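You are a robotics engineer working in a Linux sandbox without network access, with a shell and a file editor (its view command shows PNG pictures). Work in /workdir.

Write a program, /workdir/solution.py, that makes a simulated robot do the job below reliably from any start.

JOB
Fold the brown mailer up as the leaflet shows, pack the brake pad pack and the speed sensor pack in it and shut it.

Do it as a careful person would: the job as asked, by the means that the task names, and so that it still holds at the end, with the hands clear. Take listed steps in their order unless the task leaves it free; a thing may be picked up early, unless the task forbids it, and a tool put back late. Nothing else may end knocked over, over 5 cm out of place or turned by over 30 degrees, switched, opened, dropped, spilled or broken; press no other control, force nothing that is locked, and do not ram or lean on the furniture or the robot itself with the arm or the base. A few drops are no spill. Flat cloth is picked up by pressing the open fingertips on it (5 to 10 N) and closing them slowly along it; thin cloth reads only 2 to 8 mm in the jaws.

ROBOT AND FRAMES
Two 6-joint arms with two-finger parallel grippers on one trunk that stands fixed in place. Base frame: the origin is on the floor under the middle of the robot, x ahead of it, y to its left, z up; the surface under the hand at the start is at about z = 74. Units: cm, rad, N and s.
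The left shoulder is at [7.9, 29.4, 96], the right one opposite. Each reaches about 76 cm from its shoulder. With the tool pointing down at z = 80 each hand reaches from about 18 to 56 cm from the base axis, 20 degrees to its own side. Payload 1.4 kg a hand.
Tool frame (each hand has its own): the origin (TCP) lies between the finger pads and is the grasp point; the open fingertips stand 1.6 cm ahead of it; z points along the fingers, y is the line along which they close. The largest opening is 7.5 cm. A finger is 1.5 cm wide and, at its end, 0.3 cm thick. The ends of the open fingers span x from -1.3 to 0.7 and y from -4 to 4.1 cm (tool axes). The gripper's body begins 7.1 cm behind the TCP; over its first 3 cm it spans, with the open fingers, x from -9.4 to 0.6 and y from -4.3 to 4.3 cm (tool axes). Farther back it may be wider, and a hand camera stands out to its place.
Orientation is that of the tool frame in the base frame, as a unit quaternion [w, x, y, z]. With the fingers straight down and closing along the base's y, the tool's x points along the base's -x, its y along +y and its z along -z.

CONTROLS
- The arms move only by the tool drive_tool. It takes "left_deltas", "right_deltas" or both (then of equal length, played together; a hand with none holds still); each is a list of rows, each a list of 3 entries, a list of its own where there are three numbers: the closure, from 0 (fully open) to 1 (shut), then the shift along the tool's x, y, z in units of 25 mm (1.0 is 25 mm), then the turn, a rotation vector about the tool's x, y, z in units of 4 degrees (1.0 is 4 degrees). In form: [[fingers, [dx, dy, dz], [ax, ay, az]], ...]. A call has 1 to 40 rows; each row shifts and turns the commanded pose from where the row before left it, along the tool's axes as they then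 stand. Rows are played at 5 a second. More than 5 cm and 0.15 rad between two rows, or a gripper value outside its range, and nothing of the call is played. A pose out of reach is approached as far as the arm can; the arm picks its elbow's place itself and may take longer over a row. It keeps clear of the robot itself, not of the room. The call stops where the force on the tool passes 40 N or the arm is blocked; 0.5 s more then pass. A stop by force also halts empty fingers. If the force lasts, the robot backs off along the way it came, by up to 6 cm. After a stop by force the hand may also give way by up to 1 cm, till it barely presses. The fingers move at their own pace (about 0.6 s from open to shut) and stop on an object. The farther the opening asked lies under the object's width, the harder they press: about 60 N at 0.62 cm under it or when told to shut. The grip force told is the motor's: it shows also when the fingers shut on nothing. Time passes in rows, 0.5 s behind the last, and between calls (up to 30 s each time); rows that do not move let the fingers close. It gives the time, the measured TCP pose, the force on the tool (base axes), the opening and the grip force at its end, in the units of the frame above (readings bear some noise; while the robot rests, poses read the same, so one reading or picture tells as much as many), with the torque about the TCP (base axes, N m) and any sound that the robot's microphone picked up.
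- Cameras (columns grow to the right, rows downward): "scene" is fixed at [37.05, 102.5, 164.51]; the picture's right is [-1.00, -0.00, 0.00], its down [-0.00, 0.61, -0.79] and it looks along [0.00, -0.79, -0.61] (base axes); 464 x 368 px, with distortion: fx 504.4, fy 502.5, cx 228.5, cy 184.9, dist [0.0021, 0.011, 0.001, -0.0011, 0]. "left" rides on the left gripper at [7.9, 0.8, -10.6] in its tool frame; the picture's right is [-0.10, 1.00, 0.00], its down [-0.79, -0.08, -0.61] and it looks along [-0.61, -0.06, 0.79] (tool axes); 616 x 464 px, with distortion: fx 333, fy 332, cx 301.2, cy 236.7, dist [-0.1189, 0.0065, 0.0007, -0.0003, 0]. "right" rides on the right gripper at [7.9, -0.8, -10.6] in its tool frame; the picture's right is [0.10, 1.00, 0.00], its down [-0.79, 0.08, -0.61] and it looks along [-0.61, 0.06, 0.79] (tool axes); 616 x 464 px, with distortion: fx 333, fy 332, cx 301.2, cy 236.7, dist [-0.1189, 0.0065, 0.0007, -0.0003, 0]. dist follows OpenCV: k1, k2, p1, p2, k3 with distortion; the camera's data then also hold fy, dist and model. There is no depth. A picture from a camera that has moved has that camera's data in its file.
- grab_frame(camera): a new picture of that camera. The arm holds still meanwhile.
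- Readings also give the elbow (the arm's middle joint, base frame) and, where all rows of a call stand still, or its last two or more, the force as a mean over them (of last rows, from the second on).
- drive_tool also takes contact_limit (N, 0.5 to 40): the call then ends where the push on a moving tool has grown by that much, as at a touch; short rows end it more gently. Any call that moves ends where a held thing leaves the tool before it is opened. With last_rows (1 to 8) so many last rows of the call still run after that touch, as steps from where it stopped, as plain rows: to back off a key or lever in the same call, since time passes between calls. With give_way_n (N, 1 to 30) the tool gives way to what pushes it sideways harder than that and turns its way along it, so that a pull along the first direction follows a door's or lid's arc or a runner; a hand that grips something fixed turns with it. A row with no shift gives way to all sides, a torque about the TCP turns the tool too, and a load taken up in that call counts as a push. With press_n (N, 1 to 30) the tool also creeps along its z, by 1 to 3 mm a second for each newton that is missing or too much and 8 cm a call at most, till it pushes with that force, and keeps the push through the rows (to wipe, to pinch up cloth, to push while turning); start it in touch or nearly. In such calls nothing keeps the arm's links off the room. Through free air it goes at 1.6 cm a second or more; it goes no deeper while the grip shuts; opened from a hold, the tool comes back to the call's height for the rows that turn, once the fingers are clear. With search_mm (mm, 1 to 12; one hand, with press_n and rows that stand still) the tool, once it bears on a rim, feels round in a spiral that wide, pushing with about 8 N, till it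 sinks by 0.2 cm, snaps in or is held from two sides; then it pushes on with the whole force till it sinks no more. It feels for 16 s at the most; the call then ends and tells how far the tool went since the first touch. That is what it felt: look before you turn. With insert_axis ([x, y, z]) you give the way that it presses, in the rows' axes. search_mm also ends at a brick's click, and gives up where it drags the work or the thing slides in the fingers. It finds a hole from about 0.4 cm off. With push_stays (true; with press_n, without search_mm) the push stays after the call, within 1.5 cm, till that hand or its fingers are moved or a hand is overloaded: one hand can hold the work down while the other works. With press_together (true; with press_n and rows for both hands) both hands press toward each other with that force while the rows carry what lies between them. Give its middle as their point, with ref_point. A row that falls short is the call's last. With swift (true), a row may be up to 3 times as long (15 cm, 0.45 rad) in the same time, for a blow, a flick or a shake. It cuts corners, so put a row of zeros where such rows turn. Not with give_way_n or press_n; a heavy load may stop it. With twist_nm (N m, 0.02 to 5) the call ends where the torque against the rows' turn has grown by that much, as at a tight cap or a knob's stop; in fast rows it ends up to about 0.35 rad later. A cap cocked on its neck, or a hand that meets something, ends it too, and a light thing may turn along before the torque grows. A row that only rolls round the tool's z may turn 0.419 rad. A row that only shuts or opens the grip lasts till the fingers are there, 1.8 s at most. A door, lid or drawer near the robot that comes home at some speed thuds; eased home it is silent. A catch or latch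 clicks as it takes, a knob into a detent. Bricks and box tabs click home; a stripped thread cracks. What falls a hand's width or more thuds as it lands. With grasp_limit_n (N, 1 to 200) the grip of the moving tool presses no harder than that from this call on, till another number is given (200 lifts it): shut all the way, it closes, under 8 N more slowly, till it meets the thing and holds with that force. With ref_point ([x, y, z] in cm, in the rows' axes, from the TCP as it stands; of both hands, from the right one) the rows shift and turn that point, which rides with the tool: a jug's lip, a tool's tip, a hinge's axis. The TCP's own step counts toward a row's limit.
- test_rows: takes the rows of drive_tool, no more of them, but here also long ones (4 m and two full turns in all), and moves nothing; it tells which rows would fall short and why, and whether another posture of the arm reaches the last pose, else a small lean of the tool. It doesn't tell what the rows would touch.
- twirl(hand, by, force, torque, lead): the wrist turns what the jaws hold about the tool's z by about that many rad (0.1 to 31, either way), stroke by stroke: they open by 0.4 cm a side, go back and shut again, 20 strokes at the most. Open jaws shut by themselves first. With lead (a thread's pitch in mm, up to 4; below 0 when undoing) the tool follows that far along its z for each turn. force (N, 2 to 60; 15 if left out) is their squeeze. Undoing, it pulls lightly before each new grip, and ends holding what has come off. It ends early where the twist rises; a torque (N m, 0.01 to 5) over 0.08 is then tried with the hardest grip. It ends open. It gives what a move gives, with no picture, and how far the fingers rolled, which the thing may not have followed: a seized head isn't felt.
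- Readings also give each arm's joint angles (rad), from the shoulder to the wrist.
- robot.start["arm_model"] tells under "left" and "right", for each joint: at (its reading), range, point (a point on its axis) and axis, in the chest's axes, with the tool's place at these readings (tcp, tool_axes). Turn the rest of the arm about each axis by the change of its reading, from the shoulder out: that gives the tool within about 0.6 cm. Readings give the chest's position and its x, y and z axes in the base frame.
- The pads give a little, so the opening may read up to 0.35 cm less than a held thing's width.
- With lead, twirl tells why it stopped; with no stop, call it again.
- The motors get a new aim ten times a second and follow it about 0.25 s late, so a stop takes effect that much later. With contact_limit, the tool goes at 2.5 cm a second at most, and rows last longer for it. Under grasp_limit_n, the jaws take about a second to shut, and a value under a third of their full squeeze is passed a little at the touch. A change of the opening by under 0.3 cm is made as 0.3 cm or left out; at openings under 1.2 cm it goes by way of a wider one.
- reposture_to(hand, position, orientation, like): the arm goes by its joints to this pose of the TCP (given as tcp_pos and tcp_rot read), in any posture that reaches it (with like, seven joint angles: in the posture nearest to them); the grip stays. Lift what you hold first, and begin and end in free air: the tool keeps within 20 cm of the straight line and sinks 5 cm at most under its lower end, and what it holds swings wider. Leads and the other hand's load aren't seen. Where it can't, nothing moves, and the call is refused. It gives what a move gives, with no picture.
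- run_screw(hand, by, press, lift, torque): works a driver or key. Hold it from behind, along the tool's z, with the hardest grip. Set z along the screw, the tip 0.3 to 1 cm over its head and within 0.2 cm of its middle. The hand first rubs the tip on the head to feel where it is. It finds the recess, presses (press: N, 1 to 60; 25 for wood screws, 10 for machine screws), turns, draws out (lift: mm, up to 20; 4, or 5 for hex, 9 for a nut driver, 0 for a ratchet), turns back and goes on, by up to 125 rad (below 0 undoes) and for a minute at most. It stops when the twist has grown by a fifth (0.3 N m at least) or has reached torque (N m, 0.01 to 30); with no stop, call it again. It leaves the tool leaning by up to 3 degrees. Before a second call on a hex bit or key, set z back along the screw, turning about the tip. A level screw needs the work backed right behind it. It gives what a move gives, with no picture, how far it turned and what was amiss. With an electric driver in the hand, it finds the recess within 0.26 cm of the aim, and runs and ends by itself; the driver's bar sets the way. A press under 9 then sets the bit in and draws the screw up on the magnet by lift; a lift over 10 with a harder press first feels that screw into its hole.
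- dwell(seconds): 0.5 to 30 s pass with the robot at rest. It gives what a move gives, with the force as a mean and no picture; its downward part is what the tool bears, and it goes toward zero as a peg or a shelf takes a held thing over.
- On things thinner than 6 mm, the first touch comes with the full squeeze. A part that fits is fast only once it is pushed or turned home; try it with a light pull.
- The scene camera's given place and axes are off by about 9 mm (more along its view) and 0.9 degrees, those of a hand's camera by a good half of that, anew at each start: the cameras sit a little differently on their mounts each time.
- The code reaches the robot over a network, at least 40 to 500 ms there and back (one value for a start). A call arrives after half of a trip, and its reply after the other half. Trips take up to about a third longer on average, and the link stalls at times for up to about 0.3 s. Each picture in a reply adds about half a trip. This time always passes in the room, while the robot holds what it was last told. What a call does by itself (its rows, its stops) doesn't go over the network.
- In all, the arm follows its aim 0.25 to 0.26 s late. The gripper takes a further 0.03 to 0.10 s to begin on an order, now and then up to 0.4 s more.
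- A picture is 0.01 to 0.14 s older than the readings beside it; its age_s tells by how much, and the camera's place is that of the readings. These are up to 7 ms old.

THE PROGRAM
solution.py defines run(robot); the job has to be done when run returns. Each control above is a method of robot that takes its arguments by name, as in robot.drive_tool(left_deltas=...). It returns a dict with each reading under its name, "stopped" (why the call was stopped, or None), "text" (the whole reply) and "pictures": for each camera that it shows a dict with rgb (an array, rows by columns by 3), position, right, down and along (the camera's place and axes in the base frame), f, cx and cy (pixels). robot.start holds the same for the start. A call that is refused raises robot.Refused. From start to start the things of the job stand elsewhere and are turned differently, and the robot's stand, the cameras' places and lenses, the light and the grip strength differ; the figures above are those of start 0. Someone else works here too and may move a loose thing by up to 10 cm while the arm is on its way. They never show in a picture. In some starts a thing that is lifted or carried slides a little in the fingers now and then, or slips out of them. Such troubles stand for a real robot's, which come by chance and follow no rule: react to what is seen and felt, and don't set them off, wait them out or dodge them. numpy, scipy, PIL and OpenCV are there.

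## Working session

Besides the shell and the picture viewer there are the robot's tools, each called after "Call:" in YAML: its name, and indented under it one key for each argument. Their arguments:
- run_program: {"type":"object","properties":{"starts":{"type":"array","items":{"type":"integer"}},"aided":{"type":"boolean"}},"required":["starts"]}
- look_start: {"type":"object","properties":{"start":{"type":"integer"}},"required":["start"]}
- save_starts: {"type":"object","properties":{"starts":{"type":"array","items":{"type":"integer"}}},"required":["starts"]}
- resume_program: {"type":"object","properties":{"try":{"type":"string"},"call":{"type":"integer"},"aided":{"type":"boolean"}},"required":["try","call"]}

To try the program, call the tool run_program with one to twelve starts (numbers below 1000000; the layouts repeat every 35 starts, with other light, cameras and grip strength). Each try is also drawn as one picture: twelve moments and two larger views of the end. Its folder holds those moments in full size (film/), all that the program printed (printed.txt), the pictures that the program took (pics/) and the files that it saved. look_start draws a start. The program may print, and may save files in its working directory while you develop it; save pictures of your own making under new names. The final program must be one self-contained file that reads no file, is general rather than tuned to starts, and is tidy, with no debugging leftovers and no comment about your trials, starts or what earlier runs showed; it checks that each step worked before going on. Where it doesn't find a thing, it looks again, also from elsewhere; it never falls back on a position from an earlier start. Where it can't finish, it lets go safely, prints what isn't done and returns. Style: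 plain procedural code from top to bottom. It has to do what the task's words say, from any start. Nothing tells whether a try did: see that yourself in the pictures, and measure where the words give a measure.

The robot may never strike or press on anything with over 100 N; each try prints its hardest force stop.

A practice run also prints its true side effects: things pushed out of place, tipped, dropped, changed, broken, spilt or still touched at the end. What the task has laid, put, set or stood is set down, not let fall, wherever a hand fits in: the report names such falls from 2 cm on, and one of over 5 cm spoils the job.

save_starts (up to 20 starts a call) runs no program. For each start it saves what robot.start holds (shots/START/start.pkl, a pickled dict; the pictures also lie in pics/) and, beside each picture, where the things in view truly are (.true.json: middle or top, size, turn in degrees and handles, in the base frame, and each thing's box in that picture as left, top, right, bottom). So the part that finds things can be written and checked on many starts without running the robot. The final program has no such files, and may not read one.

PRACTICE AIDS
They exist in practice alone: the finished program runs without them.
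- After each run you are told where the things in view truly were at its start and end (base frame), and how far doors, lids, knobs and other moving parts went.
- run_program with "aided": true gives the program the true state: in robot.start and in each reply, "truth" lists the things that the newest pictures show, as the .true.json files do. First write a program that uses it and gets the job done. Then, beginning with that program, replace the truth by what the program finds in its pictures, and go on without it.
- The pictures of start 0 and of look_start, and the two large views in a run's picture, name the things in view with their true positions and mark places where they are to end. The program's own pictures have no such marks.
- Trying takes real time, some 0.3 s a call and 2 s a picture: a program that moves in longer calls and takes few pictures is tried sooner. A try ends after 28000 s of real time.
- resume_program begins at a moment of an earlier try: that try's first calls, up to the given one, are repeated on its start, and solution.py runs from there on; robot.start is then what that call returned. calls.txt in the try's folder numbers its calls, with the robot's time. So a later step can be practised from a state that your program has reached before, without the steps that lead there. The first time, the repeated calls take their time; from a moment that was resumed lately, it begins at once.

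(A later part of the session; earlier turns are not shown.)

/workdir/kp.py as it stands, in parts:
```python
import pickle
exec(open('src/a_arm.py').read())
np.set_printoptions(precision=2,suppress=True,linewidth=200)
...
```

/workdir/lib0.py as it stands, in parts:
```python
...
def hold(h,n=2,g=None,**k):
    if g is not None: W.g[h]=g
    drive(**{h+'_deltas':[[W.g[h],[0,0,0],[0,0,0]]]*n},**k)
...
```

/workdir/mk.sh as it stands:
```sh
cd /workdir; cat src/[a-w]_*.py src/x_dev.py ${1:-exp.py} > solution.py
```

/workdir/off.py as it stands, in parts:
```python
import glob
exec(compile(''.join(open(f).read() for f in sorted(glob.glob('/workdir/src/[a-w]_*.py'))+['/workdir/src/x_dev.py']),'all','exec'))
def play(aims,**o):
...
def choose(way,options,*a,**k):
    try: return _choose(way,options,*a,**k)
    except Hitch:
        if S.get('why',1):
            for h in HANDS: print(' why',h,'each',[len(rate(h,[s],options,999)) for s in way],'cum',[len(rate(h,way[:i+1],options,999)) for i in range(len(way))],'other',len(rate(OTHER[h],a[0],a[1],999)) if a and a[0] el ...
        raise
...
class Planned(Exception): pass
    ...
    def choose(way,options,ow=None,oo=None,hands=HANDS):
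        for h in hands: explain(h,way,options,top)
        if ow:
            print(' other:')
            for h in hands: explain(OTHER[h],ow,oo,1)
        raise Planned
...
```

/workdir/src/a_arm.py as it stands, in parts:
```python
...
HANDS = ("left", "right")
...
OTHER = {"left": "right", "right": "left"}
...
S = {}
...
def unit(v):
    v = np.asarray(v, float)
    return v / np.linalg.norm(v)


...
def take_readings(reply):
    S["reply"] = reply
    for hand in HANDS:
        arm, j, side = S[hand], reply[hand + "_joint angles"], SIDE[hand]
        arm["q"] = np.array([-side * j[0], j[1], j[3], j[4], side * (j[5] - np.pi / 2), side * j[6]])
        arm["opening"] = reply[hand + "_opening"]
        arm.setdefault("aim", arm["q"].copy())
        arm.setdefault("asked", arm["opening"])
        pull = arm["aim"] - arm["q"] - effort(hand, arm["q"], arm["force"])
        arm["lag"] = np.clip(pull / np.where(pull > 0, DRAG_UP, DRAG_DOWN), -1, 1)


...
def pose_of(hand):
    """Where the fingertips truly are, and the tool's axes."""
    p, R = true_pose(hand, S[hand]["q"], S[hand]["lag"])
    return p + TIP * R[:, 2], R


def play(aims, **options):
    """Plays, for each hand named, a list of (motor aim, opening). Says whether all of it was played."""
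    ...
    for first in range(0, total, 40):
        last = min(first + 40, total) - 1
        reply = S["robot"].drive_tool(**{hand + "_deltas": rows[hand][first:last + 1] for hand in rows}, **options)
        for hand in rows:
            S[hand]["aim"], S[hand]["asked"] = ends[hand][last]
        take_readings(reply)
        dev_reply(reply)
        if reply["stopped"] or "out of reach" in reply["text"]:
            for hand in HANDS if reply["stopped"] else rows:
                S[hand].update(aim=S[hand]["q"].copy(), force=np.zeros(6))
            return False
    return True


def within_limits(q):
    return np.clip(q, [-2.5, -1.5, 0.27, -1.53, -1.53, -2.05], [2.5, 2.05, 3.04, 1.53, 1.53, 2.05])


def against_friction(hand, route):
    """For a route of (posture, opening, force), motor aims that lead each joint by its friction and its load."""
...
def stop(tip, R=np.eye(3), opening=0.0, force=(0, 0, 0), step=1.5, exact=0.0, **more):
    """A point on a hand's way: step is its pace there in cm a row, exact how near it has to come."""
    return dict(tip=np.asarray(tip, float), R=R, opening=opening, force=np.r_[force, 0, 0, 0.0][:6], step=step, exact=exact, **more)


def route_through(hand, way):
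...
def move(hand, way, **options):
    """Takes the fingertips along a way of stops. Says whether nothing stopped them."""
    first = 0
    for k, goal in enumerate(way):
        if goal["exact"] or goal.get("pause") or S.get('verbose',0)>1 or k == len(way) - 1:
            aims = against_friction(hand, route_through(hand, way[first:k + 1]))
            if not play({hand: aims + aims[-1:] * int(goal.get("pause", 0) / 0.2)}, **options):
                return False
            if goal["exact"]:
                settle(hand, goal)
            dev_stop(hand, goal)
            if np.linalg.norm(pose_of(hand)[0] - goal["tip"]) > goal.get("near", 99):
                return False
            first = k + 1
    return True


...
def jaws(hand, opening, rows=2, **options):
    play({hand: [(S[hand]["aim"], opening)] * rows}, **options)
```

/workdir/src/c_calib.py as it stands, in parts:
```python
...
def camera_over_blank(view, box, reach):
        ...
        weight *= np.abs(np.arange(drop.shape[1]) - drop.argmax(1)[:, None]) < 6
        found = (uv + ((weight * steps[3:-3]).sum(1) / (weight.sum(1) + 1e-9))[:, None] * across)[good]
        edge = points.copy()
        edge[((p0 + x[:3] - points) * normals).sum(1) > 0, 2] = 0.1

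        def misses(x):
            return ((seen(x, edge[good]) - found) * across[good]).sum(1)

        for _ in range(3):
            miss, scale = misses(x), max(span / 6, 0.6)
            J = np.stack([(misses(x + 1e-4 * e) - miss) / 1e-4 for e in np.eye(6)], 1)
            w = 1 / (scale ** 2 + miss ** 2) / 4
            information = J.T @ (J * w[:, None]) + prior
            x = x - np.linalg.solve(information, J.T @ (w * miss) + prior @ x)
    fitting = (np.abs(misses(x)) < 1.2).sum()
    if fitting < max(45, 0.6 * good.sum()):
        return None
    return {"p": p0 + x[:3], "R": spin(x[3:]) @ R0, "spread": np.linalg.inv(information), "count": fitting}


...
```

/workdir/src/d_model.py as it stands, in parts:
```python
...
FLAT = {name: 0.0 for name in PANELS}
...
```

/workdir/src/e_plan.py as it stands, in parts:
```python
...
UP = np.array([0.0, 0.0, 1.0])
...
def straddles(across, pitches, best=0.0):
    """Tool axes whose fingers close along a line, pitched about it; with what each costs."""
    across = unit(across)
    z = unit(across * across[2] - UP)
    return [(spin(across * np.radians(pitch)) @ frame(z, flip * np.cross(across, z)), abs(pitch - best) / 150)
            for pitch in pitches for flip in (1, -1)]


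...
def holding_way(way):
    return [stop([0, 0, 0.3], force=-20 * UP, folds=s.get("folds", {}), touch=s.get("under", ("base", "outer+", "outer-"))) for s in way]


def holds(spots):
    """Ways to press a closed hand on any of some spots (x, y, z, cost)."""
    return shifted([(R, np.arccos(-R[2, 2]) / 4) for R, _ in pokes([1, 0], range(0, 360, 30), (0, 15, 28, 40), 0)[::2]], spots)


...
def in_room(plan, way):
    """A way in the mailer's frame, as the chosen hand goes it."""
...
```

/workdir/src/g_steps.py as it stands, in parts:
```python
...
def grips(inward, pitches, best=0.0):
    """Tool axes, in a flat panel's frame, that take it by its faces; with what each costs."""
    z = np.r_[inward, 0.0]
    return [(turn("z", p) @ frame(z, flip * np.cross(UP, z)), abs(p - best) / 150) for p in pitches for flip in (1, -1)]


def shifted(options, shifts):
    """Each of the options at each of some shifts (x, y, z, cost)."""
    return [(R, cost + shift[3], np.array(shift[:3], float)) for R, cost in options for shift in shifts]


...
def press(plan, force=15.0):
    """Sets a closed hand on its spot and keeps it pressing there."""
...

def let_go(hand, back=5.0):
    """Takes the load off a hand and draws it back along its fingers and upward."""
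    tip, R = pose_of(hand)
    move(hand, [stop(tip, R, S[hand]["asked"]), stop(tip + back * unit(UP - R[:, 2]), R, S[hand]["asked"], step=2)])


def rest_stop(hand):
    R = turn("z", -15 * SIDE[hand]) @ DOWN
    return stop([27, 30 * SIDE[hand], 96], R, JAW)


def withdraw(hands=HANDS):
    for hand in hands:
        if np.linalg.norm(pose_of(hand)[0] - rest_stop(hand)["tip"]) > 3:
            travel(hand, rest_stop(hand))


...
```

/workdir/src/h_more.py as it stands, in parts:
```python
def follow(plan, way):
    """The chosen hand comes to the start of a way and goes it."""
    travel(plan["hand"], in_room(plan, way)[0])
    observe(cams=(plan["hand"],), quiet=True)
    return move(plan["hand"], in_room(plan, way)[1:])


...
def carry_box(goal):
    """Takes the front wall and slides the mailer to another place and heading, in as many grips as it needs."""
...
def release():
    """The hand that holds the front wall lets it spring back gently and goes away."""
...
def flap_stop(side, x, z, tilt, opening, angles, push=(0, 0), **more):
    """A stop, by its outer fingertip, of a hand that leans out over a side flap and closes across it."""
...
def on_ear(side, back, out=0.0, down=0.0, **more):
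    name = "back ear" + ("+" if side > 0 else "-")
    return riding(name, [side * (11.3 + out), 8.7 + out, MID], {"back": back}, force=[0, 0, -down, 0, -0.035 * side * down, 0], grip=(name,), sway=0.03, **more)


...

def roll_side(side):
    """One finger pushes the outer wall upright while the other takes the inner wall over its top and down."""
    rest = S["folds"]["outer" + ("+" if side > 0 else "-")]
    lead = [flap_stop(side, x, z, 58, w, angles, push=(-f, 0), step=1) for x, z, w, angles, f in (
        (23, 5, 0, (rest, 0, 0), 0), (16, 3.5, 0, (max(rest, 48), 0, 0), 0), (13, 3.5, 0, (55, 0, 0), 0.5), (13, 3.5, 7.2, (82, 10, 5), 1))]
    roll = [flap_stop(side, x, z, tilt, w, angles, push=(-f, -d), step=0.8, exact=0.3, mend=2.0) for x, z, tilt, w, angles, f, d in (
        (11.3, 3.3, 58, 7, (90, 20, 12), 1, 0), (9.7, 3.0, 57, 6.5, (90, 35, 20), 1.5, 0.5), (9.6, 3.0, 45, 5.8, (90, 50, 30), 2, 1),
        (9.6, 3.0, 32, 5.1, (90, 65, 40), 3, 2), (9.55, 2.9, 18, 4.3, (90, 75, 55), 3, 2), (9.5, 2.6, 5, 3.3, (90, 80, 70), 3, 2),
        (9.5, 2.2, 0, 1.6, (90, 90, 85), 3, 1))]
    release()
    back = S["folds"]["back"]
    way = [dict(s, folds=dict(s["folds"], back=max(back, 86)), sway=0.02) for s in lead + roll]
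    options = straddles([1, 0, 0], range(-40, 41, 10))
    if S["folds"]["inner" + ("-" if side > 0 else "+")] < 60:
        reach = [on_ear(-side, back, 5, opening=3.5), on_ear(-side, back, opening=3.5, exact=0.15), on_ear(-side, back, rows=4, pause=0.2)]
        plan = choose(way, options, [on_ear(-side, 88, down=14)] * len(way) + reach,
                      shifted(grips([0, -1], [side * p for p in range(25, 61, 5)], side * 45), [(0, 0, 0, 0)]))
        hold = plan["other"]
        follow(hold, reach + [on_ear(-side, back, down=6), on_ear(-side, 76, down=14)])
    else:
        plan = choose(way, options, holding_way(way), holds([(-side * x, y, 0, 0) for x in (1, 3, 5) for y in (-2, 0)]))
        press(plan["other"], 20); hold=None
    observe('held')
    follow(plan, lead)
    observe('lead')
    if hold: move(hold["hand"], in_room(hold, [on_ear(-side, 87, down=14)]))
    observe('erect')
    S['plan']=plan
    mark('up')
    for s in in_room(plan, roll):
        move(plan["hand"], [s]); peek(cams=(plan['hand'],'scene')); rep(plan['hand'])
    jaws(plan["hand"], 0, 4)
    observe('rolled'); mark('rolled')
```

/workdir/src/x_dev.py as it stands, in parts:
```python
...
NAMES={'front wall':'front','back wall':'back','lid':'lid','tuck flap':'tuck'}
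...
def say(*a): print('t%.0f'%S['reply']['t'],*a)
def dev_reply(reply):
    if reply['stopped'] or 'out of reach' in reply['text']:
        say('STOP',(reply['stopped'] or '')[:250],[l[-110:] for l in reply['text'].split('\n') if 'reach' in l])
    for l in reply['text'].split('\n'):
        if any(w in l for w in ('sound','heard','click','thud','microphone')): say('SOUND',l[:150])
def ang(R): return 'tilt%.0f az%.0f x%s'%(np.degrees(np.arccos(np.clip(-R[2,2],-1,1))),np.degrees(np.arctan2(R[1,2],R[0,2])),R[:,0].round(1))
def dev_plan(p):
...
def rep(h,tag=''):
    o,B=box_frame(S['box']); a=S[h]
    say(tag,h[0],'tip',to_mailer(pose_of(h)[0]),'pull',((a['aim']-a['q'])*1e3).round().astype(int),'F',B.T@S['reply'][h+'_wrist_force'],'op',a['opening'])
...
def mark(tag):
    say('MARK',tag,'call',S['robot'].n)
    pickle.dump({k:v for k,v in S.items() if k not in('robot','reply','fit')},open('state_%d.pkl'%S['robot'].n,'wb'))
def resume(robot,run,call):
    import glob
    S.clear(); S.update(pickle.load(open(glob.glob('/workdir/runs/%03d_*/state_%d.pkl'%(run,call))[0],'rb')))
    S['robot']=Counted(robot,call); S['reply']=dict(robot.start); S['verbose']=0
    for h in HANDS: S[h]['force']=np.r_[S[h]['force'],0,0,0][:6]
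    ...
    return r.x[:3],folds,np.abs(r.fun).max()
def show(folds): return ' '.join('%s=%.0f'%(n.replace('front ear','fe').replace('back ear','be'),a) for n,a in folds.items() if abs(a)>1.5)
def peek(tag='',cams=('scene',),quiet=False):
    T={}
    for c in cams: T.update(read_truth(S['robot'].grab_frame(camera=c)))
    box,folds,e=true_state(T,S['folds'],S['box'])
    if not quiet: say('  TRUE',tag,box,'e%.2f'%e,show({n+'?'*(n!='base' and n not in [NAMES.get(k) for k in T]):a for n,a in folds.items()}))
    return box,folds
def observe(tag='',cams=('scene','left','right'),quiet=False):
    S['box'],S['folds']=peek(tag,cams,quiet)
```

View /workdir/v/a.png

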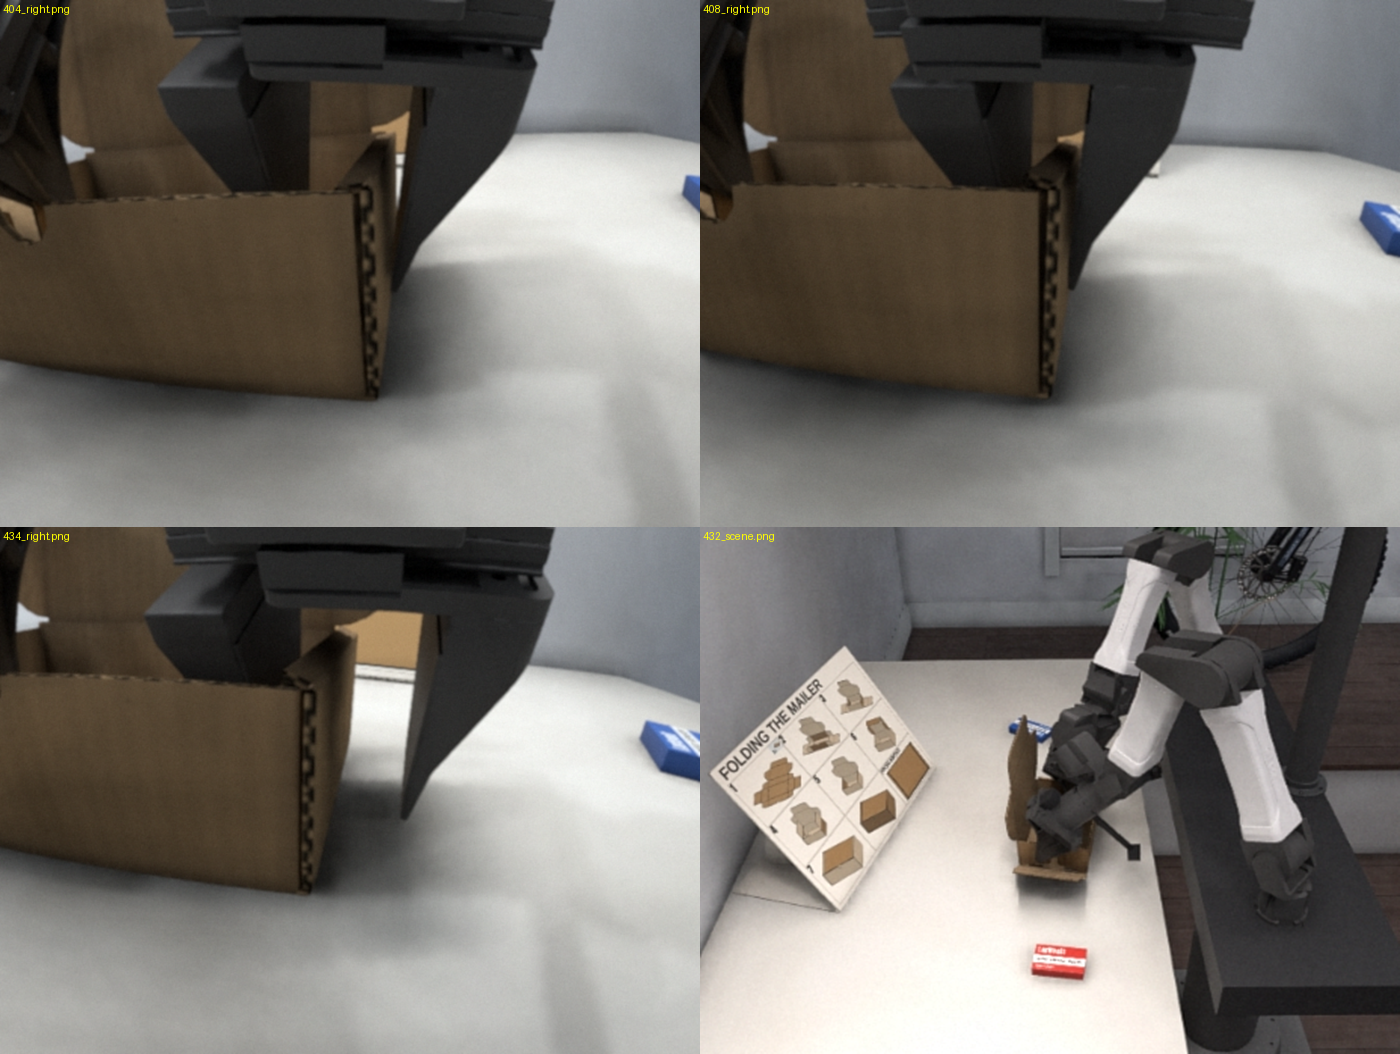

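```bash
cd /workdir; cat > exp.py <<'E'
def run(robot):
    resume(robot,52,381)
    print(S['reply']['text'][:200]); print([k for k in S['reply'].keys() if 'left' not in k and 'right' not in k])
    for h in HANDS: rep(h)
    h='right'
    tip,R=pose_of(h)
    jaws(h,6,3); peek(cams=(h,'scene'))
    move(h,[stop(tip-7*R[:,2],R,6)]); peek(cams=(h,'scene'))
    h='left'; jaws(h,3,3); tip,R=pose_of(h)
    move(h,[stop(tip-7*R[:,2],R,3)]); observe()
    withdraw(); observe(); mark('free')
E
sh mk.sh
```

```text
(no output)
```

Call:
resume_program:
  try: "052_start0"
  call: 381
  aided: true

```text
start 0: the program crashed; ended at 566 s after 12 calls; force stops 0; side effects: mailer is still touched; mailer right inner is still touched; mailer left side is still touched; picture: runs/053_start0/film.png
truly, at the start (base frame, cm): brown mailer middle [40.3, 8.5, 74.1], turned 168.0 degrees; brake pad pack middle [36.1, 30.3, 74.8], turned 172.0 degrees; brown mailer inside top [40.3, 8.1, 74.3], turned 168.0 degrees; speed sensor pack middle [41.0, -34.0, 74.8], turned -33.0 degrees; brown mailer lid middle [36.9, -8.1, 74.1], turned to -0.0 degrees (shut 90.0, open 0.0); brown mailer right lid wing middle [26.8, -6.1, 74.1], turned to 0.0 degrees (shut 90.0, open 0.0); brown mailer tuck flap middle [35.3, -16.0, 74.1], turned to -0.0 degrees (shut 90.0, open 0.0); brown mailer back wall middle [38.6, 0.1, 74.1], turned to -0.0 degrees (shut 90.0, open 0.0); brown mailer right front ear middle [30.8, 19.0, 74.1], turned to -0.0 degrees (shut 90.0, open 0.0); brown mailer right back ear middle [27.4, 2.5, 74.1], turned to 0.0 degrees (shut 90.0, open 0.0); brown mailer front wall middle [42.1, 16.8, 74.1], turned to 0.0 degrees (shut 90.0, open 0.0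); brown mailer left lid wing middle [47.0, -10.3, 74.1], turned to 0.0 degrees (shut 90.0, open 0.0); brown mailer right outer wall middle [28.3, 10.9, 74.1], turned to -0.0 degrees (shut 90.0, open 0.0); brown mailer right wall top middle [25.2, 11.6, 74.1], turned to -0.0 degrees (shut 90.0, open 0.0); brown mailer right inner wall middle [22.1, 12.2, 74.1], turned to 0.0 degrees (shut 90.0, open 0.0); brown mailer left back ear middle [49.9, -2.1, 74.1], turned to 0.0 degrees (shut 90.0, open 0.0)
truly, at the end (base frame, cm): brown mailer middle [34.7, 0.8, 74.1], turned -96.0 degrees; brake pad pack middle [36.1, 30.3, 74.8], turned 172.0 degrees; speed sensor pack middle [41.0, -34.0, 74.8], turned -33.0 degrees; brown mailer right front ear middle [30.7, -7.9, 76.9], turned to 89.5 degrees (shut 90.0, open 0.0); brown mailer left back ear middle [39.2, 9.2, 77.2], turned to 93.4 degrees (shut 90.0, open 0.0); brown mailer right outer wall middle [33.7, -8.5, 77.1], turned to 89.5 degrees (shut 90.0, open 0.0); brown mailer right inner wall middle [33.8, -7.5, 77.4], turned to 107.9 degrees (shut 90.0, open 0.0); brown mailer left outer wall middle [36.1, 12.9, 74.7], turned to 10.8 degrees (shut 90.0, open 0.0); brown mailer left front ear middle [32.6, 9.7, 76.9], turned to 98.1 degrees (shut 90.0, open 0.0); brown mailer right wall top middle [33.8, -8.2, 80.1], turned to 64.3 degrees (shut 90.0, open 0.0); brown mailer right back ear middle [37.3, -8.6, 77.2], turned to 89.4 degrees (shut 90.0, open 0.0); brown mailer left wall top middle [36.4, 16.1, 75.3], turned to 0.7 degrees (shut 90.0, open 0.0); brown mailer left inner wall middle [36.7, 19.1, 76.0], turned to 0.8 degrees (shut 90.0, open 0.0); brown mailer back wall middle [40.7, 0.1, 77.0], turned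 to 83.0 degrees (shut 90.0, open 0.0); brown mailer left lid wing middle [42.9, 10.3, 85.4], turned to -0.1 degrees (shut 90.0, open 0.0); brown mailer front wall middle [29.2, 1.4, 77.0], turned to 91.3 degrees (shut 90.0, open 0.0)
truly, parts that move: brown mailer lid turns from 90 (shut) to 0 (open) degrees: -0 at the start, -0 to -0 on the way, -0 at the end; brown mailer right lid wing turns from 90 (shut) to 0 (open) degrees: 0 at the start, 0 to 0.3 on the way, 0.3 at the end; brown mailer tuck flap turns from 90 (shut) to 0 (open) degrees: -0 at the start, -0 to -0 on the way, -0 at the end; brown mailer back wall turns from 90 (shut) to 0 (open) degrees: -0 at the start, -0 to 84.7 on the way, 83 at the end; brown mailer right front ear turns from 90 (shut) to 0 (open) degrees: -0 at the start, -0 to 89.6 on the way, 89.5 at the end; brown mailer right back ear turns from 90 (shut) to 0 (open) degrees: 0 at the start, 0 to 89.4 on the way, 89.4 at the end; brown mailer front wall turns from 90 (shut) to 0 (open) degrees: 0 at the start, 0 to 91.5 on the way, 91.3 at the end; brown mailer left lid wing turns from 90 (shut) to 0 (open) degrees: 0 at the start, -0.1 to 0 on the way, -0.1 at the end
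taken
['stopped', 'text', 't', 'chest position', 'chest axes', 'taken', 'truth', 'pictures', 'arm_model']
t558  l tip [-9.16  2.72  1.43] pull [ -2  -6  -5 -78  56 -16] F [-0.94  2.68 14.5 ] op 0.22
t558  r tip [ 9.75 -0.57  0.74] pull [  1 -21 -15   4  25  -5] F [ 0.27 -2.29  5.7 ] op 4.0
t560   TRUE  [ 35.21   0.84 260.76] e0.40 front=92 back=85 lid?=3 fe+=90 be+?=90 outer+=90 top+=67 inner+=108 fe-=103 be-=96 outer-=39
t561 STOP  ["ached as far as the arm can: row 1 (row 1: the arm would meet the robot's body; short by 1.7 cm and 0.052 rad)"]
t561   TRUE  [ 35.2    0.84 260.72] e0.40 front=92 back=84 lid?=3 fe+=90 be+?=90 outer+=90 top+=67 inner+=108 fe-=103 be-=96 outer-=39
t564 STOP  ["oached as far as the arm can: row 2 (row 2: the arm would meet the robot's body; short by 2.2 cm and 0.07 rad)"]
t564   TRUE  [ 34.76   0.79 263.74] e0.11 front=91 back=83 fe+=90 be+=89 outer+=90 top+=64 inner+=108 fe-=98 be-=93 outer-=11
t564 travel left 79 -0.11
t566 STOP  ["ached as far as the arm can: row 1 (row 1: the arm would meet the robot's body; short by 3.5 cm and 0.087 rad)"]
Traceback (most recent call last):
  File "solution.py", line 1125, in run
    withdraw(); observe(); mark('free')
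    ~~~~~~~~^^
  File "solution.py", line 757, in withdraw
    travel(hand, rest_stop(hand))
    ~~~~~~^^^^^^^^^^^^^^^^^^^^^^^
  File "solution.py", line 706, in travel
    raise Hitch("the %s arm was stopped on its way" % hand)
<run_path>.Hitch: the left arm was stopped on its way
```

```bash
cd /workdir; python3 - <<'E'
p='src/x_dev.py'; s=open(p).read()
a=s.index("    for l in reply['text'].split('\\n'):\n        if any"); b=s.index('def ang(')
s=s[:a]+'''    extra={k:v for k,v in reply.items() if not k.startswith(('left','right','chest')) and k not in('stopped','text','t','taken','truth','pictures','arm_model')}
    if extra: say('EXTRA',str(extra)[:200])
    for l in reply['text'].split('\\n'):
        if any(w in l for w in ('sound','hear','click','thud','microphone','snap')): say('SOUND',l[:150])
'''+s[b:]
open(p,'w').write(s)
p='src/h_more.py'; s=open(p).read()
s=s.replace('''        (9.6, 3.0, 32, 5.1, (90, 65, 40), 3, 2), (9.55, 2.9, 18, 4.3, (90, 75, 55), 3, 2), (9.5, 2.6, 5, 3.3, (90, 80, 70), 3, 2),
        (9.5, 2.2, 0, 1.6, (90, 90, 85), 3, 1))]''','''        (9.6, 3.2, 32, 5.1, (90, 65, 40), 2.5, 1), (9.55, 3.4, 16, 4.3, (90, 75, 55), 2.5, 1), (9.5, 3.4, 2, 3.3, (90, 80, 70), 2.5, 1))]
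    roll += [flap_stop(side, 9.5, z, 0, w, (90, 90, 90), push=(-2, -d), step=0.3, pause=0.2) for z, w, d in ((2.8, 2.0, 2), (2.2, 1.0, 4), (1.8, 0.8, 6))]''')
s=s.replace('''    jaws(plan["hand"], 0, 4)
    observe('rolled'); mark('rolled')''','''    observe('rolled'); mark('rolled')
    h=plan['hand']
    jaws(h, 0, 4); peek(cams=(h,'scene'))
    move(h,in_room(plan,[flap_stop(side, 9.5, 2, 0, 1, (90,90,90))]))
    jaws(h, 4, 3); peek(cams=(h,'scene'))
    move(h,in_room(plan,[flap_stop(side, 11, 8, 0, 4, (90,90,90))])); peek(cams=(h,'scene'))
    if hold: move(hold['hand'],in_room(hold,[on_ear(-side,86),on_ear(-side,86,opening=3.5,pause=.2),on_ear(-side,86,5,opening=3.5)]))
    else: let_go(OTHER[h])
    withdraw(); observe('free'); mark('free')''')
s=s.replace("peek(cams=(plan['hand'],'scene')); rep(plan['hand'])","peek(cams=(plan['hand'],))")
open(p,'w').write(s)
p='src/x_dev.py'; s=open(p).read()
s=s.replace("show({n+'?'*(n!='base' and n not in [NAMES.get(k) for k in T]):a for n,a in folds.items()}))","show({n+'?'*(n!='base' and n not in [NAMES.get(k) for k in T]):a for n,a in folds.items() if tag or abs(a-S.get('shown',FLAT)[n])>1.5}))\n    if not quiet: S['shown']={n:a if tag or abs(a-S.get('shown',FLAT)[n])>1.5 else S.get('shown',FLAT)[n] for n,a in folds.items()}")
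s=s.replace("for n,a in folds.items() if abs(a)>1.5)","for n,a in folds.items() if abs(a)>1.5)")
open(p,'w').write(s)
E
cat > exp.py <<'E'
def run(robot):
    resume(robot,50,302)
    release()
    carry_box(np.array([42,0,-88.])); observe('carried'); mark('carried')
    roll_side(1)
E
python3 off.py && sh mk.sh
```

```text
t10 plan left 1.00 tilt90 az90 x[-1.  0.  0.] 
t24 plan right 0.68 tilt30 az90 x[ 0.  -0.9 -0.5] | other [0. 0. 0.] tilt90 az-35 x[-0.6 -0.8  0. ]
dry ok 0.4s cpu
```

Call:
resume_program:
  try: "050_start0"
  call: 302
  aided: true

```text
start 0: the program ran to its end; ended at 600 s after 98 calls; force stops 0; side effects: none; picture: runs/054_start0/film.png
truly, at the start (base frame, cm): brown mailer middle [40.3, 8.5, 74.1], turned 168.0 degrees; brake pad pack middle [36.1, 30.3, 74.8], turned 172.0 degrees; brown mailer inside top [40.3, 8.1, 74.3], turned 168.0 degrees; speed sensor pack middle [41.0, -34.0, 74.8], turned -33.0 degrees; brown mailer lid middle [36.9, -8.1, 74.1], turned to -0.0 degrees (shut 90.0, open 0.0); brown mailer right lid wing middle [26.8, -6.1, 74.1], turned to 0.0 degrees (shut 90.0, open 0.0); brown mailer tuck flap middle [35.3, -16.0, 74.1], turned to -0.0 degrees (shut 90.0, open 0.0); brown mailer back wall middle [38.6, 0.1, 74.1], turned to -0.0 degrees (shut 90.0, open 0.0); brown mailer right front ear middle [30.8, 19.0, 74.1], turned to -0.0 degrees (shut 90.0, open 0.0); brown mailer right back ear middle [27.4, 2.5, 74.1], turned to 0.0 degrees (shut 90.0, open 0.0); brown mailer front wall middle [42.1, 16.8, 74.1], turned to 0.0 degrees (shut 90.0, open 0.0); brown mailer left lid wing middle [47.0, -10.3, 74.1], turned to 0.0 degrees (shut 90.0, open 0.0); brown mailer right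 outer wall middle [28.3, 10.9, 74.1], turned to -0.0 degrees (shut 90.0, open 0.0); brown mailer right wall top middle [25.2, 11.6, 74.1], turned to -0.0 degrees (shut 90.0, open 0.0); brown mailer right inner wall middle [22.1, 12.2, 74.1], turned to 0.0 degrees (shut 90.0, open 0.0); brown mailer left back ear middle [49.9, -2.1, 74.1], turned to 0.0 degrees (shut 90.0, open 0.0)
truly, at the end (base frame, cm): brown mailer middle [40.5, 0.1, 74.1], turned -95.0 degrees; brake pad pack middle [36.1, 30.3, 74.8], turned 172.0 degrees; brown mailer inside top [40.9, 0.1, 74.3], turned -95.0 degrees; speed sensor pack middle [41.0, -34.0, 74.8], turned -33.0 degrees; brown mailer left inner wall middle [41.8, 15.8, 80.9], turned to 0.9 degrees (shut 90.0, open 0.0); brown mailer right wall top middle [39.5, -12.7, 79.0], turned to 58.2 degrees (shut 90.0, open 0.0); brown mailer left wall top middle [41.6, 13.7, 78.5], turned to 1.1 degrees (shut 90.0, open 0.0); brown mailer right inner wall middle [39.7, -10.1, 80.8], turned to 39.4 degrees (shut 90.0, open 0.0); brown mailer right lid wing middle [46.3, -10.7, 85.5], turned to -0.4 degrees (shut 90.0, open 0.0); brown mailer left lid wing middle [48.0, 9.8, 85.5], turned to 0.6 degrees (shut 90.0, open 0.0); brown mailer left front ear middle [37.9, 9.0, 77.1], turned to 97.9 degrees (shut 90.0, open 0.0); brown mailer right front ear middle [36.5, -8.7, 77.1], turned to 88.5 degrees (shut 90.0, open 0.0); brown mailer left outer wall middle [41.4, 11.4, 76.2], turned to 45.5 degrees (shut 90.0, open 0.0); brown mailer right outer wall middle [39.6, -11.0, 76.4], turned to 51.9 degrees (shut 90.0, open 0.0); brown mailer right back ear middle [43.2, -9.4, 77.1], turned to 85.0 degrees (shut 90.0, open 0.0); brown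 mailer left back ear middle [44.6, 8.6, 77.1], turned to 93.4 degrees (shut 90.0, open 0.0)
truly, parts that move: brown mailer lid turns from 90 (shut) to 0 (open) degrees: -0 at the start, -0 to 0.2 on the way, 0.1 at the end; brown mailer right lid wing turns from 90 (shut) to 0 (open) degrees: 0 at the start, -0.4 to 0.3 on the way, -0.4 at the end; brown mailer tuck flap turns from 90 (shut) to 0 (open) degrees: -0 at the start, -0 to -0 on the way, -0 at the end; brown mailer back wall turns from 90 (shut) to 0 (open) degrees: -0 at the start, -0 to 87.5 on the way, 84.8 at the end; brown mailer right front ear turns from 90 (shut) to 0 (open) degrees: -0 at the start, -0 to 95 on the way, 88.5 at the end; brown mailer right back ear turns from 90 (shut) to 0 (open) degrees: 0 at the start, 0 to 90.1 on the way, 85 at the end; brown mailer front wall turns from 90 (shut) to 0 (open) degrees: 0 at the start, 0 to 88.5 on the way, 86.7 at the end; brown mailer left lid wing turns from 90 (shut) to 0 (open) degrees: 0 at the start, 0 to 0.6 on the way, 0.6 at the end
t500 plan left 1.00 tilt90 az90 x[-1.  0.  0.] 
t516   TRUE  [ 41.58  -0.02 272.05] e0.09 front=86 back=71 fe+=94 be+=85 outer+=45 top+=8 inner+=4 fe-=98 be-=93 outer-=46
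t520   TRUE carried [ 41.59  -0.02 272.04] e0.09 front=86 back?=71 fe+=94 be+=85 outer+=45 top+=8 inner+=4 fe-=98 be-=93 outer-=46
t520 MARK carried call 326
t520 plan right 0.68 tilt30 az90 x[ 0.  -0.9 -0.5] | other [0. 0. 0.] tilt90 az-35 x[-0.6 -0.8  0. ]
t533   TRUE held [ 41.8   -0.88 273.04] e0.07 front=86 back=76 fe+=94 be+=85 outer+?=45 top+?=8 inner+?=4 fe-=98 be-=91 outer-=46
t542   TRUE lead [ 40.42   0.12 264.94] e0.12 front?=86 back=76 fe+=94 be+=86 outer+=80 top+=9 inner+=4 fe-=98 be-=98 outer-=46
t544   TRUE erect [ 40.37   0.11 265.1 ] e0.08 front=86 back=87 fe+=94 be+=88 outer+=80 top+=9 inner+=4 fe-=98 be-=98 outer-=46
t544 MARK up call 348
t546   TRUE  [ 40.37   0.14 265.08] e0.09 be+=90 outer+=90 top+=16 inner+=9
t548   TRUE  [ 40.38   0.14 265.04] e0.08 top+=36 inner+=15
t553   TRUE  [ 40.39   0.17 264.95] e0.10 top+=63
t557   TRUE  [ 40.37   0.19 264.92] e0.07 outer+=86 top+=90 inner+=13
t563   TRUE  [ 40.35   0.26 264.76] e0.10 outer+=90 top+=98 inner+=16
t568   TRUE  [ 40.35   0.36 264.6 ] e0.10 fe+=93 inner+=42
t570 STOP stopped in row 6 (right hand): the held thing left the tool; the commanded pose is now the measured one []
t570 EXTRA {'stopped in row 6 (right hand)': 'the held thing left the tool; the commanded pose is now the measured one'}
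t570   TRUE  [ 40.36   0.37 264.39] e0.09 inner+=60
t573   TRUE  [ 40.37   0.38 264.44] e0.11 fe+=91 top+=95 inner+=66
t575   TRUE  [ 40.36   0.4  264.5 ] e0.11 inner+=68
t575   TRUE rolled [ 40.37   0.4  264.52] e0.10 front=87 back=88 fe+=91 be+?=88 outer+=90 top+=93 inner+=68 fe-=98 be-=99 outer-=46
t575 MARK rolled call 383
t578   TRUE  [ 40.37   0.39 264.52] e0.11 
t581   TRUE  [ 40.41   0.38 264.64] e0.08 top+=96 inner+=62
t583   TRUE  [ 40.5    0.1  265.31] e0.09 fe+=88 be+=85 outer+=55 top+=63 inner+=41
t599   TRUE free [ 40.52   0.09 265.38] e0.07 front?=87 back?=86 lid?=-2 fe+=88 be+=85 outer+=52 top+=58 inner+=39 fe-=98 be-=93 outer-=46
t599 MARK free call 400
```

```bash
cd /workdir; python3 - <<'E'
p='src/a_arm.py'; s=open(p).read()
s=s.replace('''            for hand in HANDS if reply["stopped"] else rows:''','''            for hand in HANDS if reply["stopped"] and not slipped() else rows:''')
s=s.replace('''def within_limits(q):''','''def slipped():
    return "left the tool" in (S["reply"]["stopped"] or "")


def within_limits(q):''')
s=s.replace('''            aims = against_friction(hand, route_through(hand, way[first:k + 1]))
            if not play({hand: aims + aims[-1:] * int(goal.get("pause", 0) / 0.2)}, **options):
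                return False
''','''            for _ in range(3):
                aims = against_friction(hand, route_through(hand, way[first:k + 1]))
                if play({hand: aims + aims[-1:] * int(goal.get("pause", 0) / 0.2)}, **options):
                    break
                if not slipped() or first < k:
                    return False
''')
open(p,'w').write(s)
p='src/x_dev.py'; s=open(p).read()
s=s.replace("k.startswith(('left','right','chest'))","k.startswith(('left','right','chest','stopped'))")
open(p,'w').write(s)
E
cat > exp.py <<'E'
def run(robot):
    resume(robot,54,348); side=1; plan=S['plan']; hold=plan['other']; h=plan['hand']
    roll = [flap_stop(side, x, z, tilt, w, (90,90,90), push=(-f, -d), step=0.8, exact=0.3, mend=2.0) for x, z, tilt, w, f, d in (
        (11.3, 3.3, 58, 7, 1, 0), (9.7, 3.0, 57, 6.5, 1.5, 0.5), (9.6, 3.0, 45, 5.8, 2, 1),
        (9.6, 3.0, 32, 5.1, 2.5, 1), (9.55, 2.8, 16, 4.3, 2.5, 1), (9.5, 2.3, 2, 3.3, 2.5, 1))]
    move(h,in_room(plan,roll)); peek('a',cams=(h,)); rep(h); mark('a')
    for z,w,d in ((2.4,2.5,0),(2.7,1.9,-2),(3.0,1.4,-3),(3.0,1.05,-1),(2.4,1.05,4),(2.0,.9,8)):
        move(h,in_room(plan,[flap_stop(side, 9.5, z, 0, w, (90, 90, 90), push=(-2, -d), step=0.3, pause=0.4)])); peek(cams=(h,)); rep(h,'%.0fN'%S['reply']['right_finger_force'])
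    mark('b')
    move(h,in_room(plan,[flap_stop(side, 9.5, 2, 0, 1, (90,90,90))]))
    jaws(h, 4, 3); peek(cams=(h,'scene'))
    move(h,in_room(plan,[flap_stop(side, 11, 8, 0, 4, (90,90,90))])); peek(cams=(h,'scene'))
    move(hold['hand'],in_room(hold,[on_ear(-side,86),on_ear(-side,86,opening=3.5,pause=.2),on_ear(-side,86,5,opening=3.5)]))
    withdraw(); observe('free'); mark('free')
E
sh mk.sh
```

```text
(no output)
```

Call:
resume_program:
  try: "054_start0"
  call: 348
  aided: true

```text
start 0: the program ran to its end; ended at 604 s after 51 calls; force stops 0; side effects: none; picture: runs/055_start0/film.png
truly, at the start (base frame, cm): brown mailer middle [40.3, 8.5, 74.1], turned 168.0 degrees; brake pad pack middle [36.1, 30.3, 74.8], turned 172.0 degrees; brown mailer inside top [40.3, 8.1, 74.3], turned 168.0 degrees; speed sensor pack middle [41.0, -34.0, 74.8], turned -33.0 degrees; brown mailer lid middle [36.9, -8.1, 74.1], turned to -0.0 degrees (shut 90.0, open 0.0); brown mailer right lid wing middle [26.8, -6.1, 74.1], turned to 0.0 degrees (shut 90.0, open 0.0); brown mailer tuck flap middle [35.3, -16.0, 74.1], turned to -0.0 degrees (shut 90.0, open 0.0); brown mailer back wall middle [38.6, 0.1, 74.1], turned to -0.0 degrees (shut 90.0, open 0.0); brown mailer right front ear middle [30.8, 19.0, 74.1], turned to -0.0 degrees (shut 90.0, open 0.0); brown mailer right back ear middle [27.4, 2.5, 74.1], turned to 0.0 degrees (shut 90.0, open 0.0); brown mailer front wall middle [42.1, 16.8, 74.1], turned to 0.0 degrees (shut 90.0, open 0.0); brown mailer left lid wing middle [47.0, -10.3, 74.1], turned to 0.0 degrees (shut 90.0, open 0.0); brown mailer right outer wall middle [28.3, 10.9, 74.1], turned to -0.0 degrees (shut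 90.0, open 0.0); brown mailer right wall top middle [25.2, 11.6, 74.1], turned to -0.0 degrees (shut 90.0, open 0.0); brown mailer right inner wall middle [22.1, 12.2, 74.1], turned to 0.0 degrees (shut 90.0, open 0.0); brown mailer left back ear middle [49.9, -2.1, 74.1], turned to 0.0 degrees (shut 90.0, open 0.0)
truly, at the end (base frame, cm): brown mailer middle [44.3, -1.2, 74.1], turned -84.0 degrees; brake pad pack middle [36.1, 30.3, 74.8], turned 172.0 degrees; brown mailer inside top [44.7, -1.2, 74.3], turned -84.0 degrees; speed sensor pack middle [41.0, -34.0, 74.8], turned -33.0 degrees; brown mailer left inner wall middle [42.7, 14.6, 80.8], turned to 0.9 degrees (shut 90.0, open 0.0); brown mailer left wall top middle [42.9, 12.4, 78.5], turned to 1.0 degrees (shut 90.0, open 0.0); brown mailer left front ear middle [40.2, 7.0, 77.0], turned to 97.8 degrees (shut 90.0, open 0.0); brown mailer left outer wall middle [43.1, 10.1, 76.2], turned to 44.4 degrees (shut 90.0, open 0.0); brown mailer left lid wing middle [49.3, 9.7, 85.5], turned to 0.6 degrees (shut 90.0, open 0.0); brown mailer right wall top middle [45.3, -10.2, 80.0], turned to 81.5 degrees (shut 90.0, open 0.0); brown mailer right lid wing middle [51.5, -10.9, 85.5], turned to -0.4 degrees (shut 90.0, open 0.0); brown mailer right outer wall middle [45.3, -10.6, 77.1], turned to 89.6 degrees (shut 90.0, open 0.0); brown mailer right inner wall middle [45.2, -9.8, 77.2], turned to 97.7 degrees (shut 90.0, open 0.0); brown mailer left back ear middle [46.6, 8.1, 77.0], turned to 88.2 degrees (shut 90.0, open 0.0); brown mailer right back ear middle [48.5, -9.9, 77.0], turned to 89.5 degrees (shut 90.0, open 0.0); brown mailer front wall middle [38.6, -1.8, 77.0], turned to 88.0 degrees (shut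 90.0, open 0.0)
truly, parts that move: brown mailer lid turns from 90 (shut) to 0 (open) degrees: -0 at the start, -0 to 0.2 on the way, 0.2 at the end; brown mailer right lid wing turns from 90 (shut) to 0 (open) degrees: 0 at the start, -0.4 to 0.3 on the way, -0.4 at the end; brown mailer tuck flap turns from 90 (shut) to 0 (open) degrees: -0 at the start, -0 to -0 on the way, -0 at the end; brown mailer back wall turns from 90 (shut) to 0 (open) degrees: -0 at the start, -0 to 89.7 on the way, 87.5 at the end; brown mailer right front ear turns from 90 (shut) to 0 (open) degrees: -0 at the start, -0 to 94.5 on the way, 89.5 at the end; brown mailer right back ear turns from 90 (shut) to 0 (open) degrees: 0 at the start, 0 to 91.5 on the way, 89.5 at the end; brown mailer front wall turns from 90 (shut) to 0 (open) degrees: 0 at the start, 0 to 88.5 on the way, 88 at the end; brown mailer left lid wing turns from 90 (shut) to 0 (open) degrees: 0 at the start, 0 to 0.6 on the way, 0.6 at the end
t567   TRUE a [ 40.33   0.28 264.7 ] e0.10 front?=87 back=87 fe+=91 be+=90 outer+=90 top+=99 inner+=49 fe-=98 be-=98 outer-=46
t567  r tip [7.23 0.13 2.66] pull [-4 22 11 67  4 27] F [-4.07  1.86  1.6 ] op 3.16
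t567 MARK a call 371
t569   TRUE  [ 40.33   0.29 264.64] e0.10 inner+=59
t569 3N r tip [7.49 0.12 2.62] pull [ 13  26 -32  16 -16  10] F [ 7.07 -5.22  1.8 ] op 2.39
t572 STOP stopped in row 6 (right hand): the held thing left the tool; the commanded pose is now the measured one []
t573   TRUE  [ 40.38   0.29 264.54] e0.09 top+=85 inner+=80
t573 10N r tip [7.71 0.04 2.78] pull [  3 -42   2  -3 -19  16] F [-4.25  5.06 -7.4 ] op 1.83
t575   TRUE  [ 40.38   0.33 264.28] e0.26 base=3 back=90 lid?=3 top+=76 inner+=95
t575 10N r tip [7.89 0.24 3.36] pull [ -1 -42   2 -10 -20  16] F [-6.77  6.45 -7.  ] op 1.46
t578 STOP stopped in row 6 (right hand): the held thing left the tool; the commanded pose is now the measured one []
t580   TRUE  [ 40.44   0.28 264.49] e0.17 top+=69 inner+=109
t580 0N r tip [8.2  0.2  3.24] pull [-3 -7 10 -3 -8 10] F [-2.98  1.95 -0.8 ] op 1.05
t582   TRUE  [ 40.45   0.28 264.54] e0.20 back=88
t582 3N r tip [8.16 0.23 2.36] pull [ -3  33  16  -2   7 -16] F [-0.08 -0.21  6.1 ] op 1.08
t584 EXTRA {'heard': 'click, click'}
t584 SOUND heard: click, click
t584   TRUE  [ 40.36  -0.01 264.59] e0.14 front?=88 top+=81 inner+=99
t584 4N r tip [ 8.55 -0.41  1.17] pull [-5 35 27 58 11 13] F [-1.51  1.28  6.6 ] op 0.93
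t584 MARK b call 385
t586   TRUE  [ 41.48  -1.01 271.71] e0.17 lid?=3 be-=91
t589   TRUE  [ 42.23  -1.4  276.05] e0.17 base=2 be-=87
t604   TRUE free [ 44.32  -1.23 275.95] e0.10 front=88 back?=89 lid?=-2 fe+=90 be+=90 outer+=90 top+=82 inner+=98 fe-=98 be-=88 outer-=44
t604 MARK free call 399
```

```bash
cd /workdir; python3 - <<'E'
p='src/a_arm.py'; s=open(p).read()
s=s.replace('''    S["reply"] = reply
''','''    S["reply"] = reply
    S["clicks"] = S.get("clicks", 0) + str(reply.get("heard")).count("click")
''')
open(p,'w').write(s)
p='src/x_dev.py'; s=open(p).read()
a=s.index("    extra={k:v"); b=s.index('def ang(')
s=s[:a]+"    if reply.get('heard'): say('HEARD',reply['heard'])\n"+s[b:]
s=s.replace("say('STOP',(reply['stopped'] or '')[:250],","say('STOP',(reply['stopped'] or '')[:75],")
open(p,'w').write(s)
p='src/g_steps.py'; s=open(p).read()
a=s.index('def let_go'); b=s.index('def rest_stop')
s=s[:a]+'''def let_go(hand, back=5.0, opening=None):
    """Takes the load off a hand, opens it if asked, and draws it back along its fingers and upward."""
    tip, R = pose_of(hand)
    move(hand, [stop(tip, R, S[hand]["asked"])])
    if opening:
        jaws(hand, opening, 3)
    away = -R[:, 2] if opening else unit(UP - R[:, 2])
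    move(hand, [stop(tip + back * away, R, S[hand]["asked"], step=2)])


'''+s[b:]
open(p,'w').write(s)
p='src/h_more.py'; s=open(p).read()
a=s.index('def roll_side')
s=s[:a]+'''def roll_side(side):
    """One finger pushes the outer wall upright while the other takes the inner wall over its top and down."""
    rest = S["folds"]["outer" + ("+" if side > 0 else "-")]
    lead = [flap_stop(side, x, z, 58, w, angles, push=(-f, 0), step=1) for x, z, w, angles, f in (
        (23, 5, 0, (rest, 0, 0), 0), (16, 3.5, 0, (max(rest, 48), 0, 0), 0), (13, 3.5, 0, (55, 0, 0), 0.5), (13, 3.5, 7.2, (82, 10, 5), 1))]
    roll = [flap_stop(side, x, z, tilt, w, angles, push=(-f, -d), step=0.8, exact=0.3, mend=2.0) for x, z, tilt, w, angles, f, d in (
        (11.3, 3.3, 58, 7, (90, 20, 12), 1, 0), (9.7, 3.0, 57, 6.5, (90, 35, 20), 1.5, 0.5), (9.6, 3.0, 45, 5.8, (90, 60, 20), 2, 1),
        (9.6, 3.0, 32, 5.1, (90, 85, 20), 2.5, 1), (9.55, 2.8, 16, 4.3, (90, 95, 35), 2.5, 1), (9.5, 2.3, 2, 3.3, (90, 95, 55), 2.5, 1))]
    pinch, seat = [[flap_stop(side, 9.5, z, 0, w, (90, 90, 90), push=(-2, -down), step=0.3, pause=0.4) for z, w, down in part] for part in (
        ((2.4, 2.5, 0), (2.7, 1.9, -2), (3.0, 1.4, -3), (3.0, 1.05, -1)), ((2.4, 1.05, 4), (2.0, 0.9, 8), (1.8, 0.9, 12)))]
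    release()
    back = S["folds"]["back"]
    way = [dict(s, folds=dict(s["folds"], back=max(back, 86)), sway=0.02) for s in lead + roll + seat]
    options = straddles([1, 0, 0], range(-40, 41, 10))
    first = S["folds"]["inner" + ("-" if side > 0 else "+")] < 60
    if first:
        reach = [on_ear(-side, back, 5, opening=3.5), on_ear(-side, back, opening=3.5, exact=0.15), on_ear(-side, back, rows=4, pause=0.2)]
        plan = choose(way, options, [on_ear(-side, 88, down=14)] * len(way) + reach,
                      shifted(grips([0, -1], [side * p for p in range(25, 61, 5)], side * 45), [(0, 0, 0, 0)]))
        follow(plan["other"], reach + [on_ear(-side, back, down=6), on_ear(-side, 76, down=14)])
    else:
        plan = choose(way, options, holding_way(way), holds([(-side * x, y, 0, 0) for x in (1, 3, 5) for y in (-2, 0)]))
        press(plan["other"], 20)
    hand, holder = plan["hand"], plan["other"]["hand"]
    follow(plan, lead)
    observe('lead')
    if first:
        move(holder, in_room(plan["other"], [on_ear(-side, 87, down=14)]))
    for s in in_room(plan, roll + pinch):
        move(hand, [s]); peek(cams=(hand,))
    S["clicks"] = 0
    for s in in_room(plan, seat):
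        if not S["clicks"]:
            move(hand, [s]); peek(cams=(hand,))
    let_go(hand, 7, opening=3.5)
    let_go(holder, 7, opening=3.5 * first)
    withdraw()
'''
open(p,'w').write(s)
E
cat > exp.py <<'E'
def run(robot):
    resume(robot,55,399)
    carry_box(np.array([41,0,-90.])); observe('carried'); mark('carried')
    roll_side(-1); observe('free'); mark('free')
E
python3 off.py && sh mk.sh
```

```text
t0 plan left 1.00 tilt90 az90 x[-1.  0.  0.] 
 why left each [6, 7, 7, 4, 3, 2, 2, 2, 2, 2, 2, 2, 2] cum [6, 6, 6, 4, 3, 2, 2, 2, 2, 2, 2, 2, 2] other 19
 why right each [0, 0, 0, 0, 0, 0, 0, 0, 2, 2, 2, 2, 2] cum [0, 0, 0, 0, 0, 0, 0, 0, 0, 0, 0, 0, 0] other 18Traceback (most recent call last):
  File "/workdir/off.py", line 84, in <module>
    exec(open('exp.py').read()); t0=time.time(); run(Fake()); print('dry ok %.1fs cpu'%(time.time()-t0))
                                                 ~~~^^^^^^^^
  File "<string>", line 4, in run
  File "all", line 1034, in roll_side
  File "/workdir/off.py", line 21, in choose
    try: return _choose(way,options,*a,**k)
                ~~~~~~~^^^^^^^^^^^^^^^^^^^^
  File "all", line 670, in choose
Hitch: the hands find no room for this
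```

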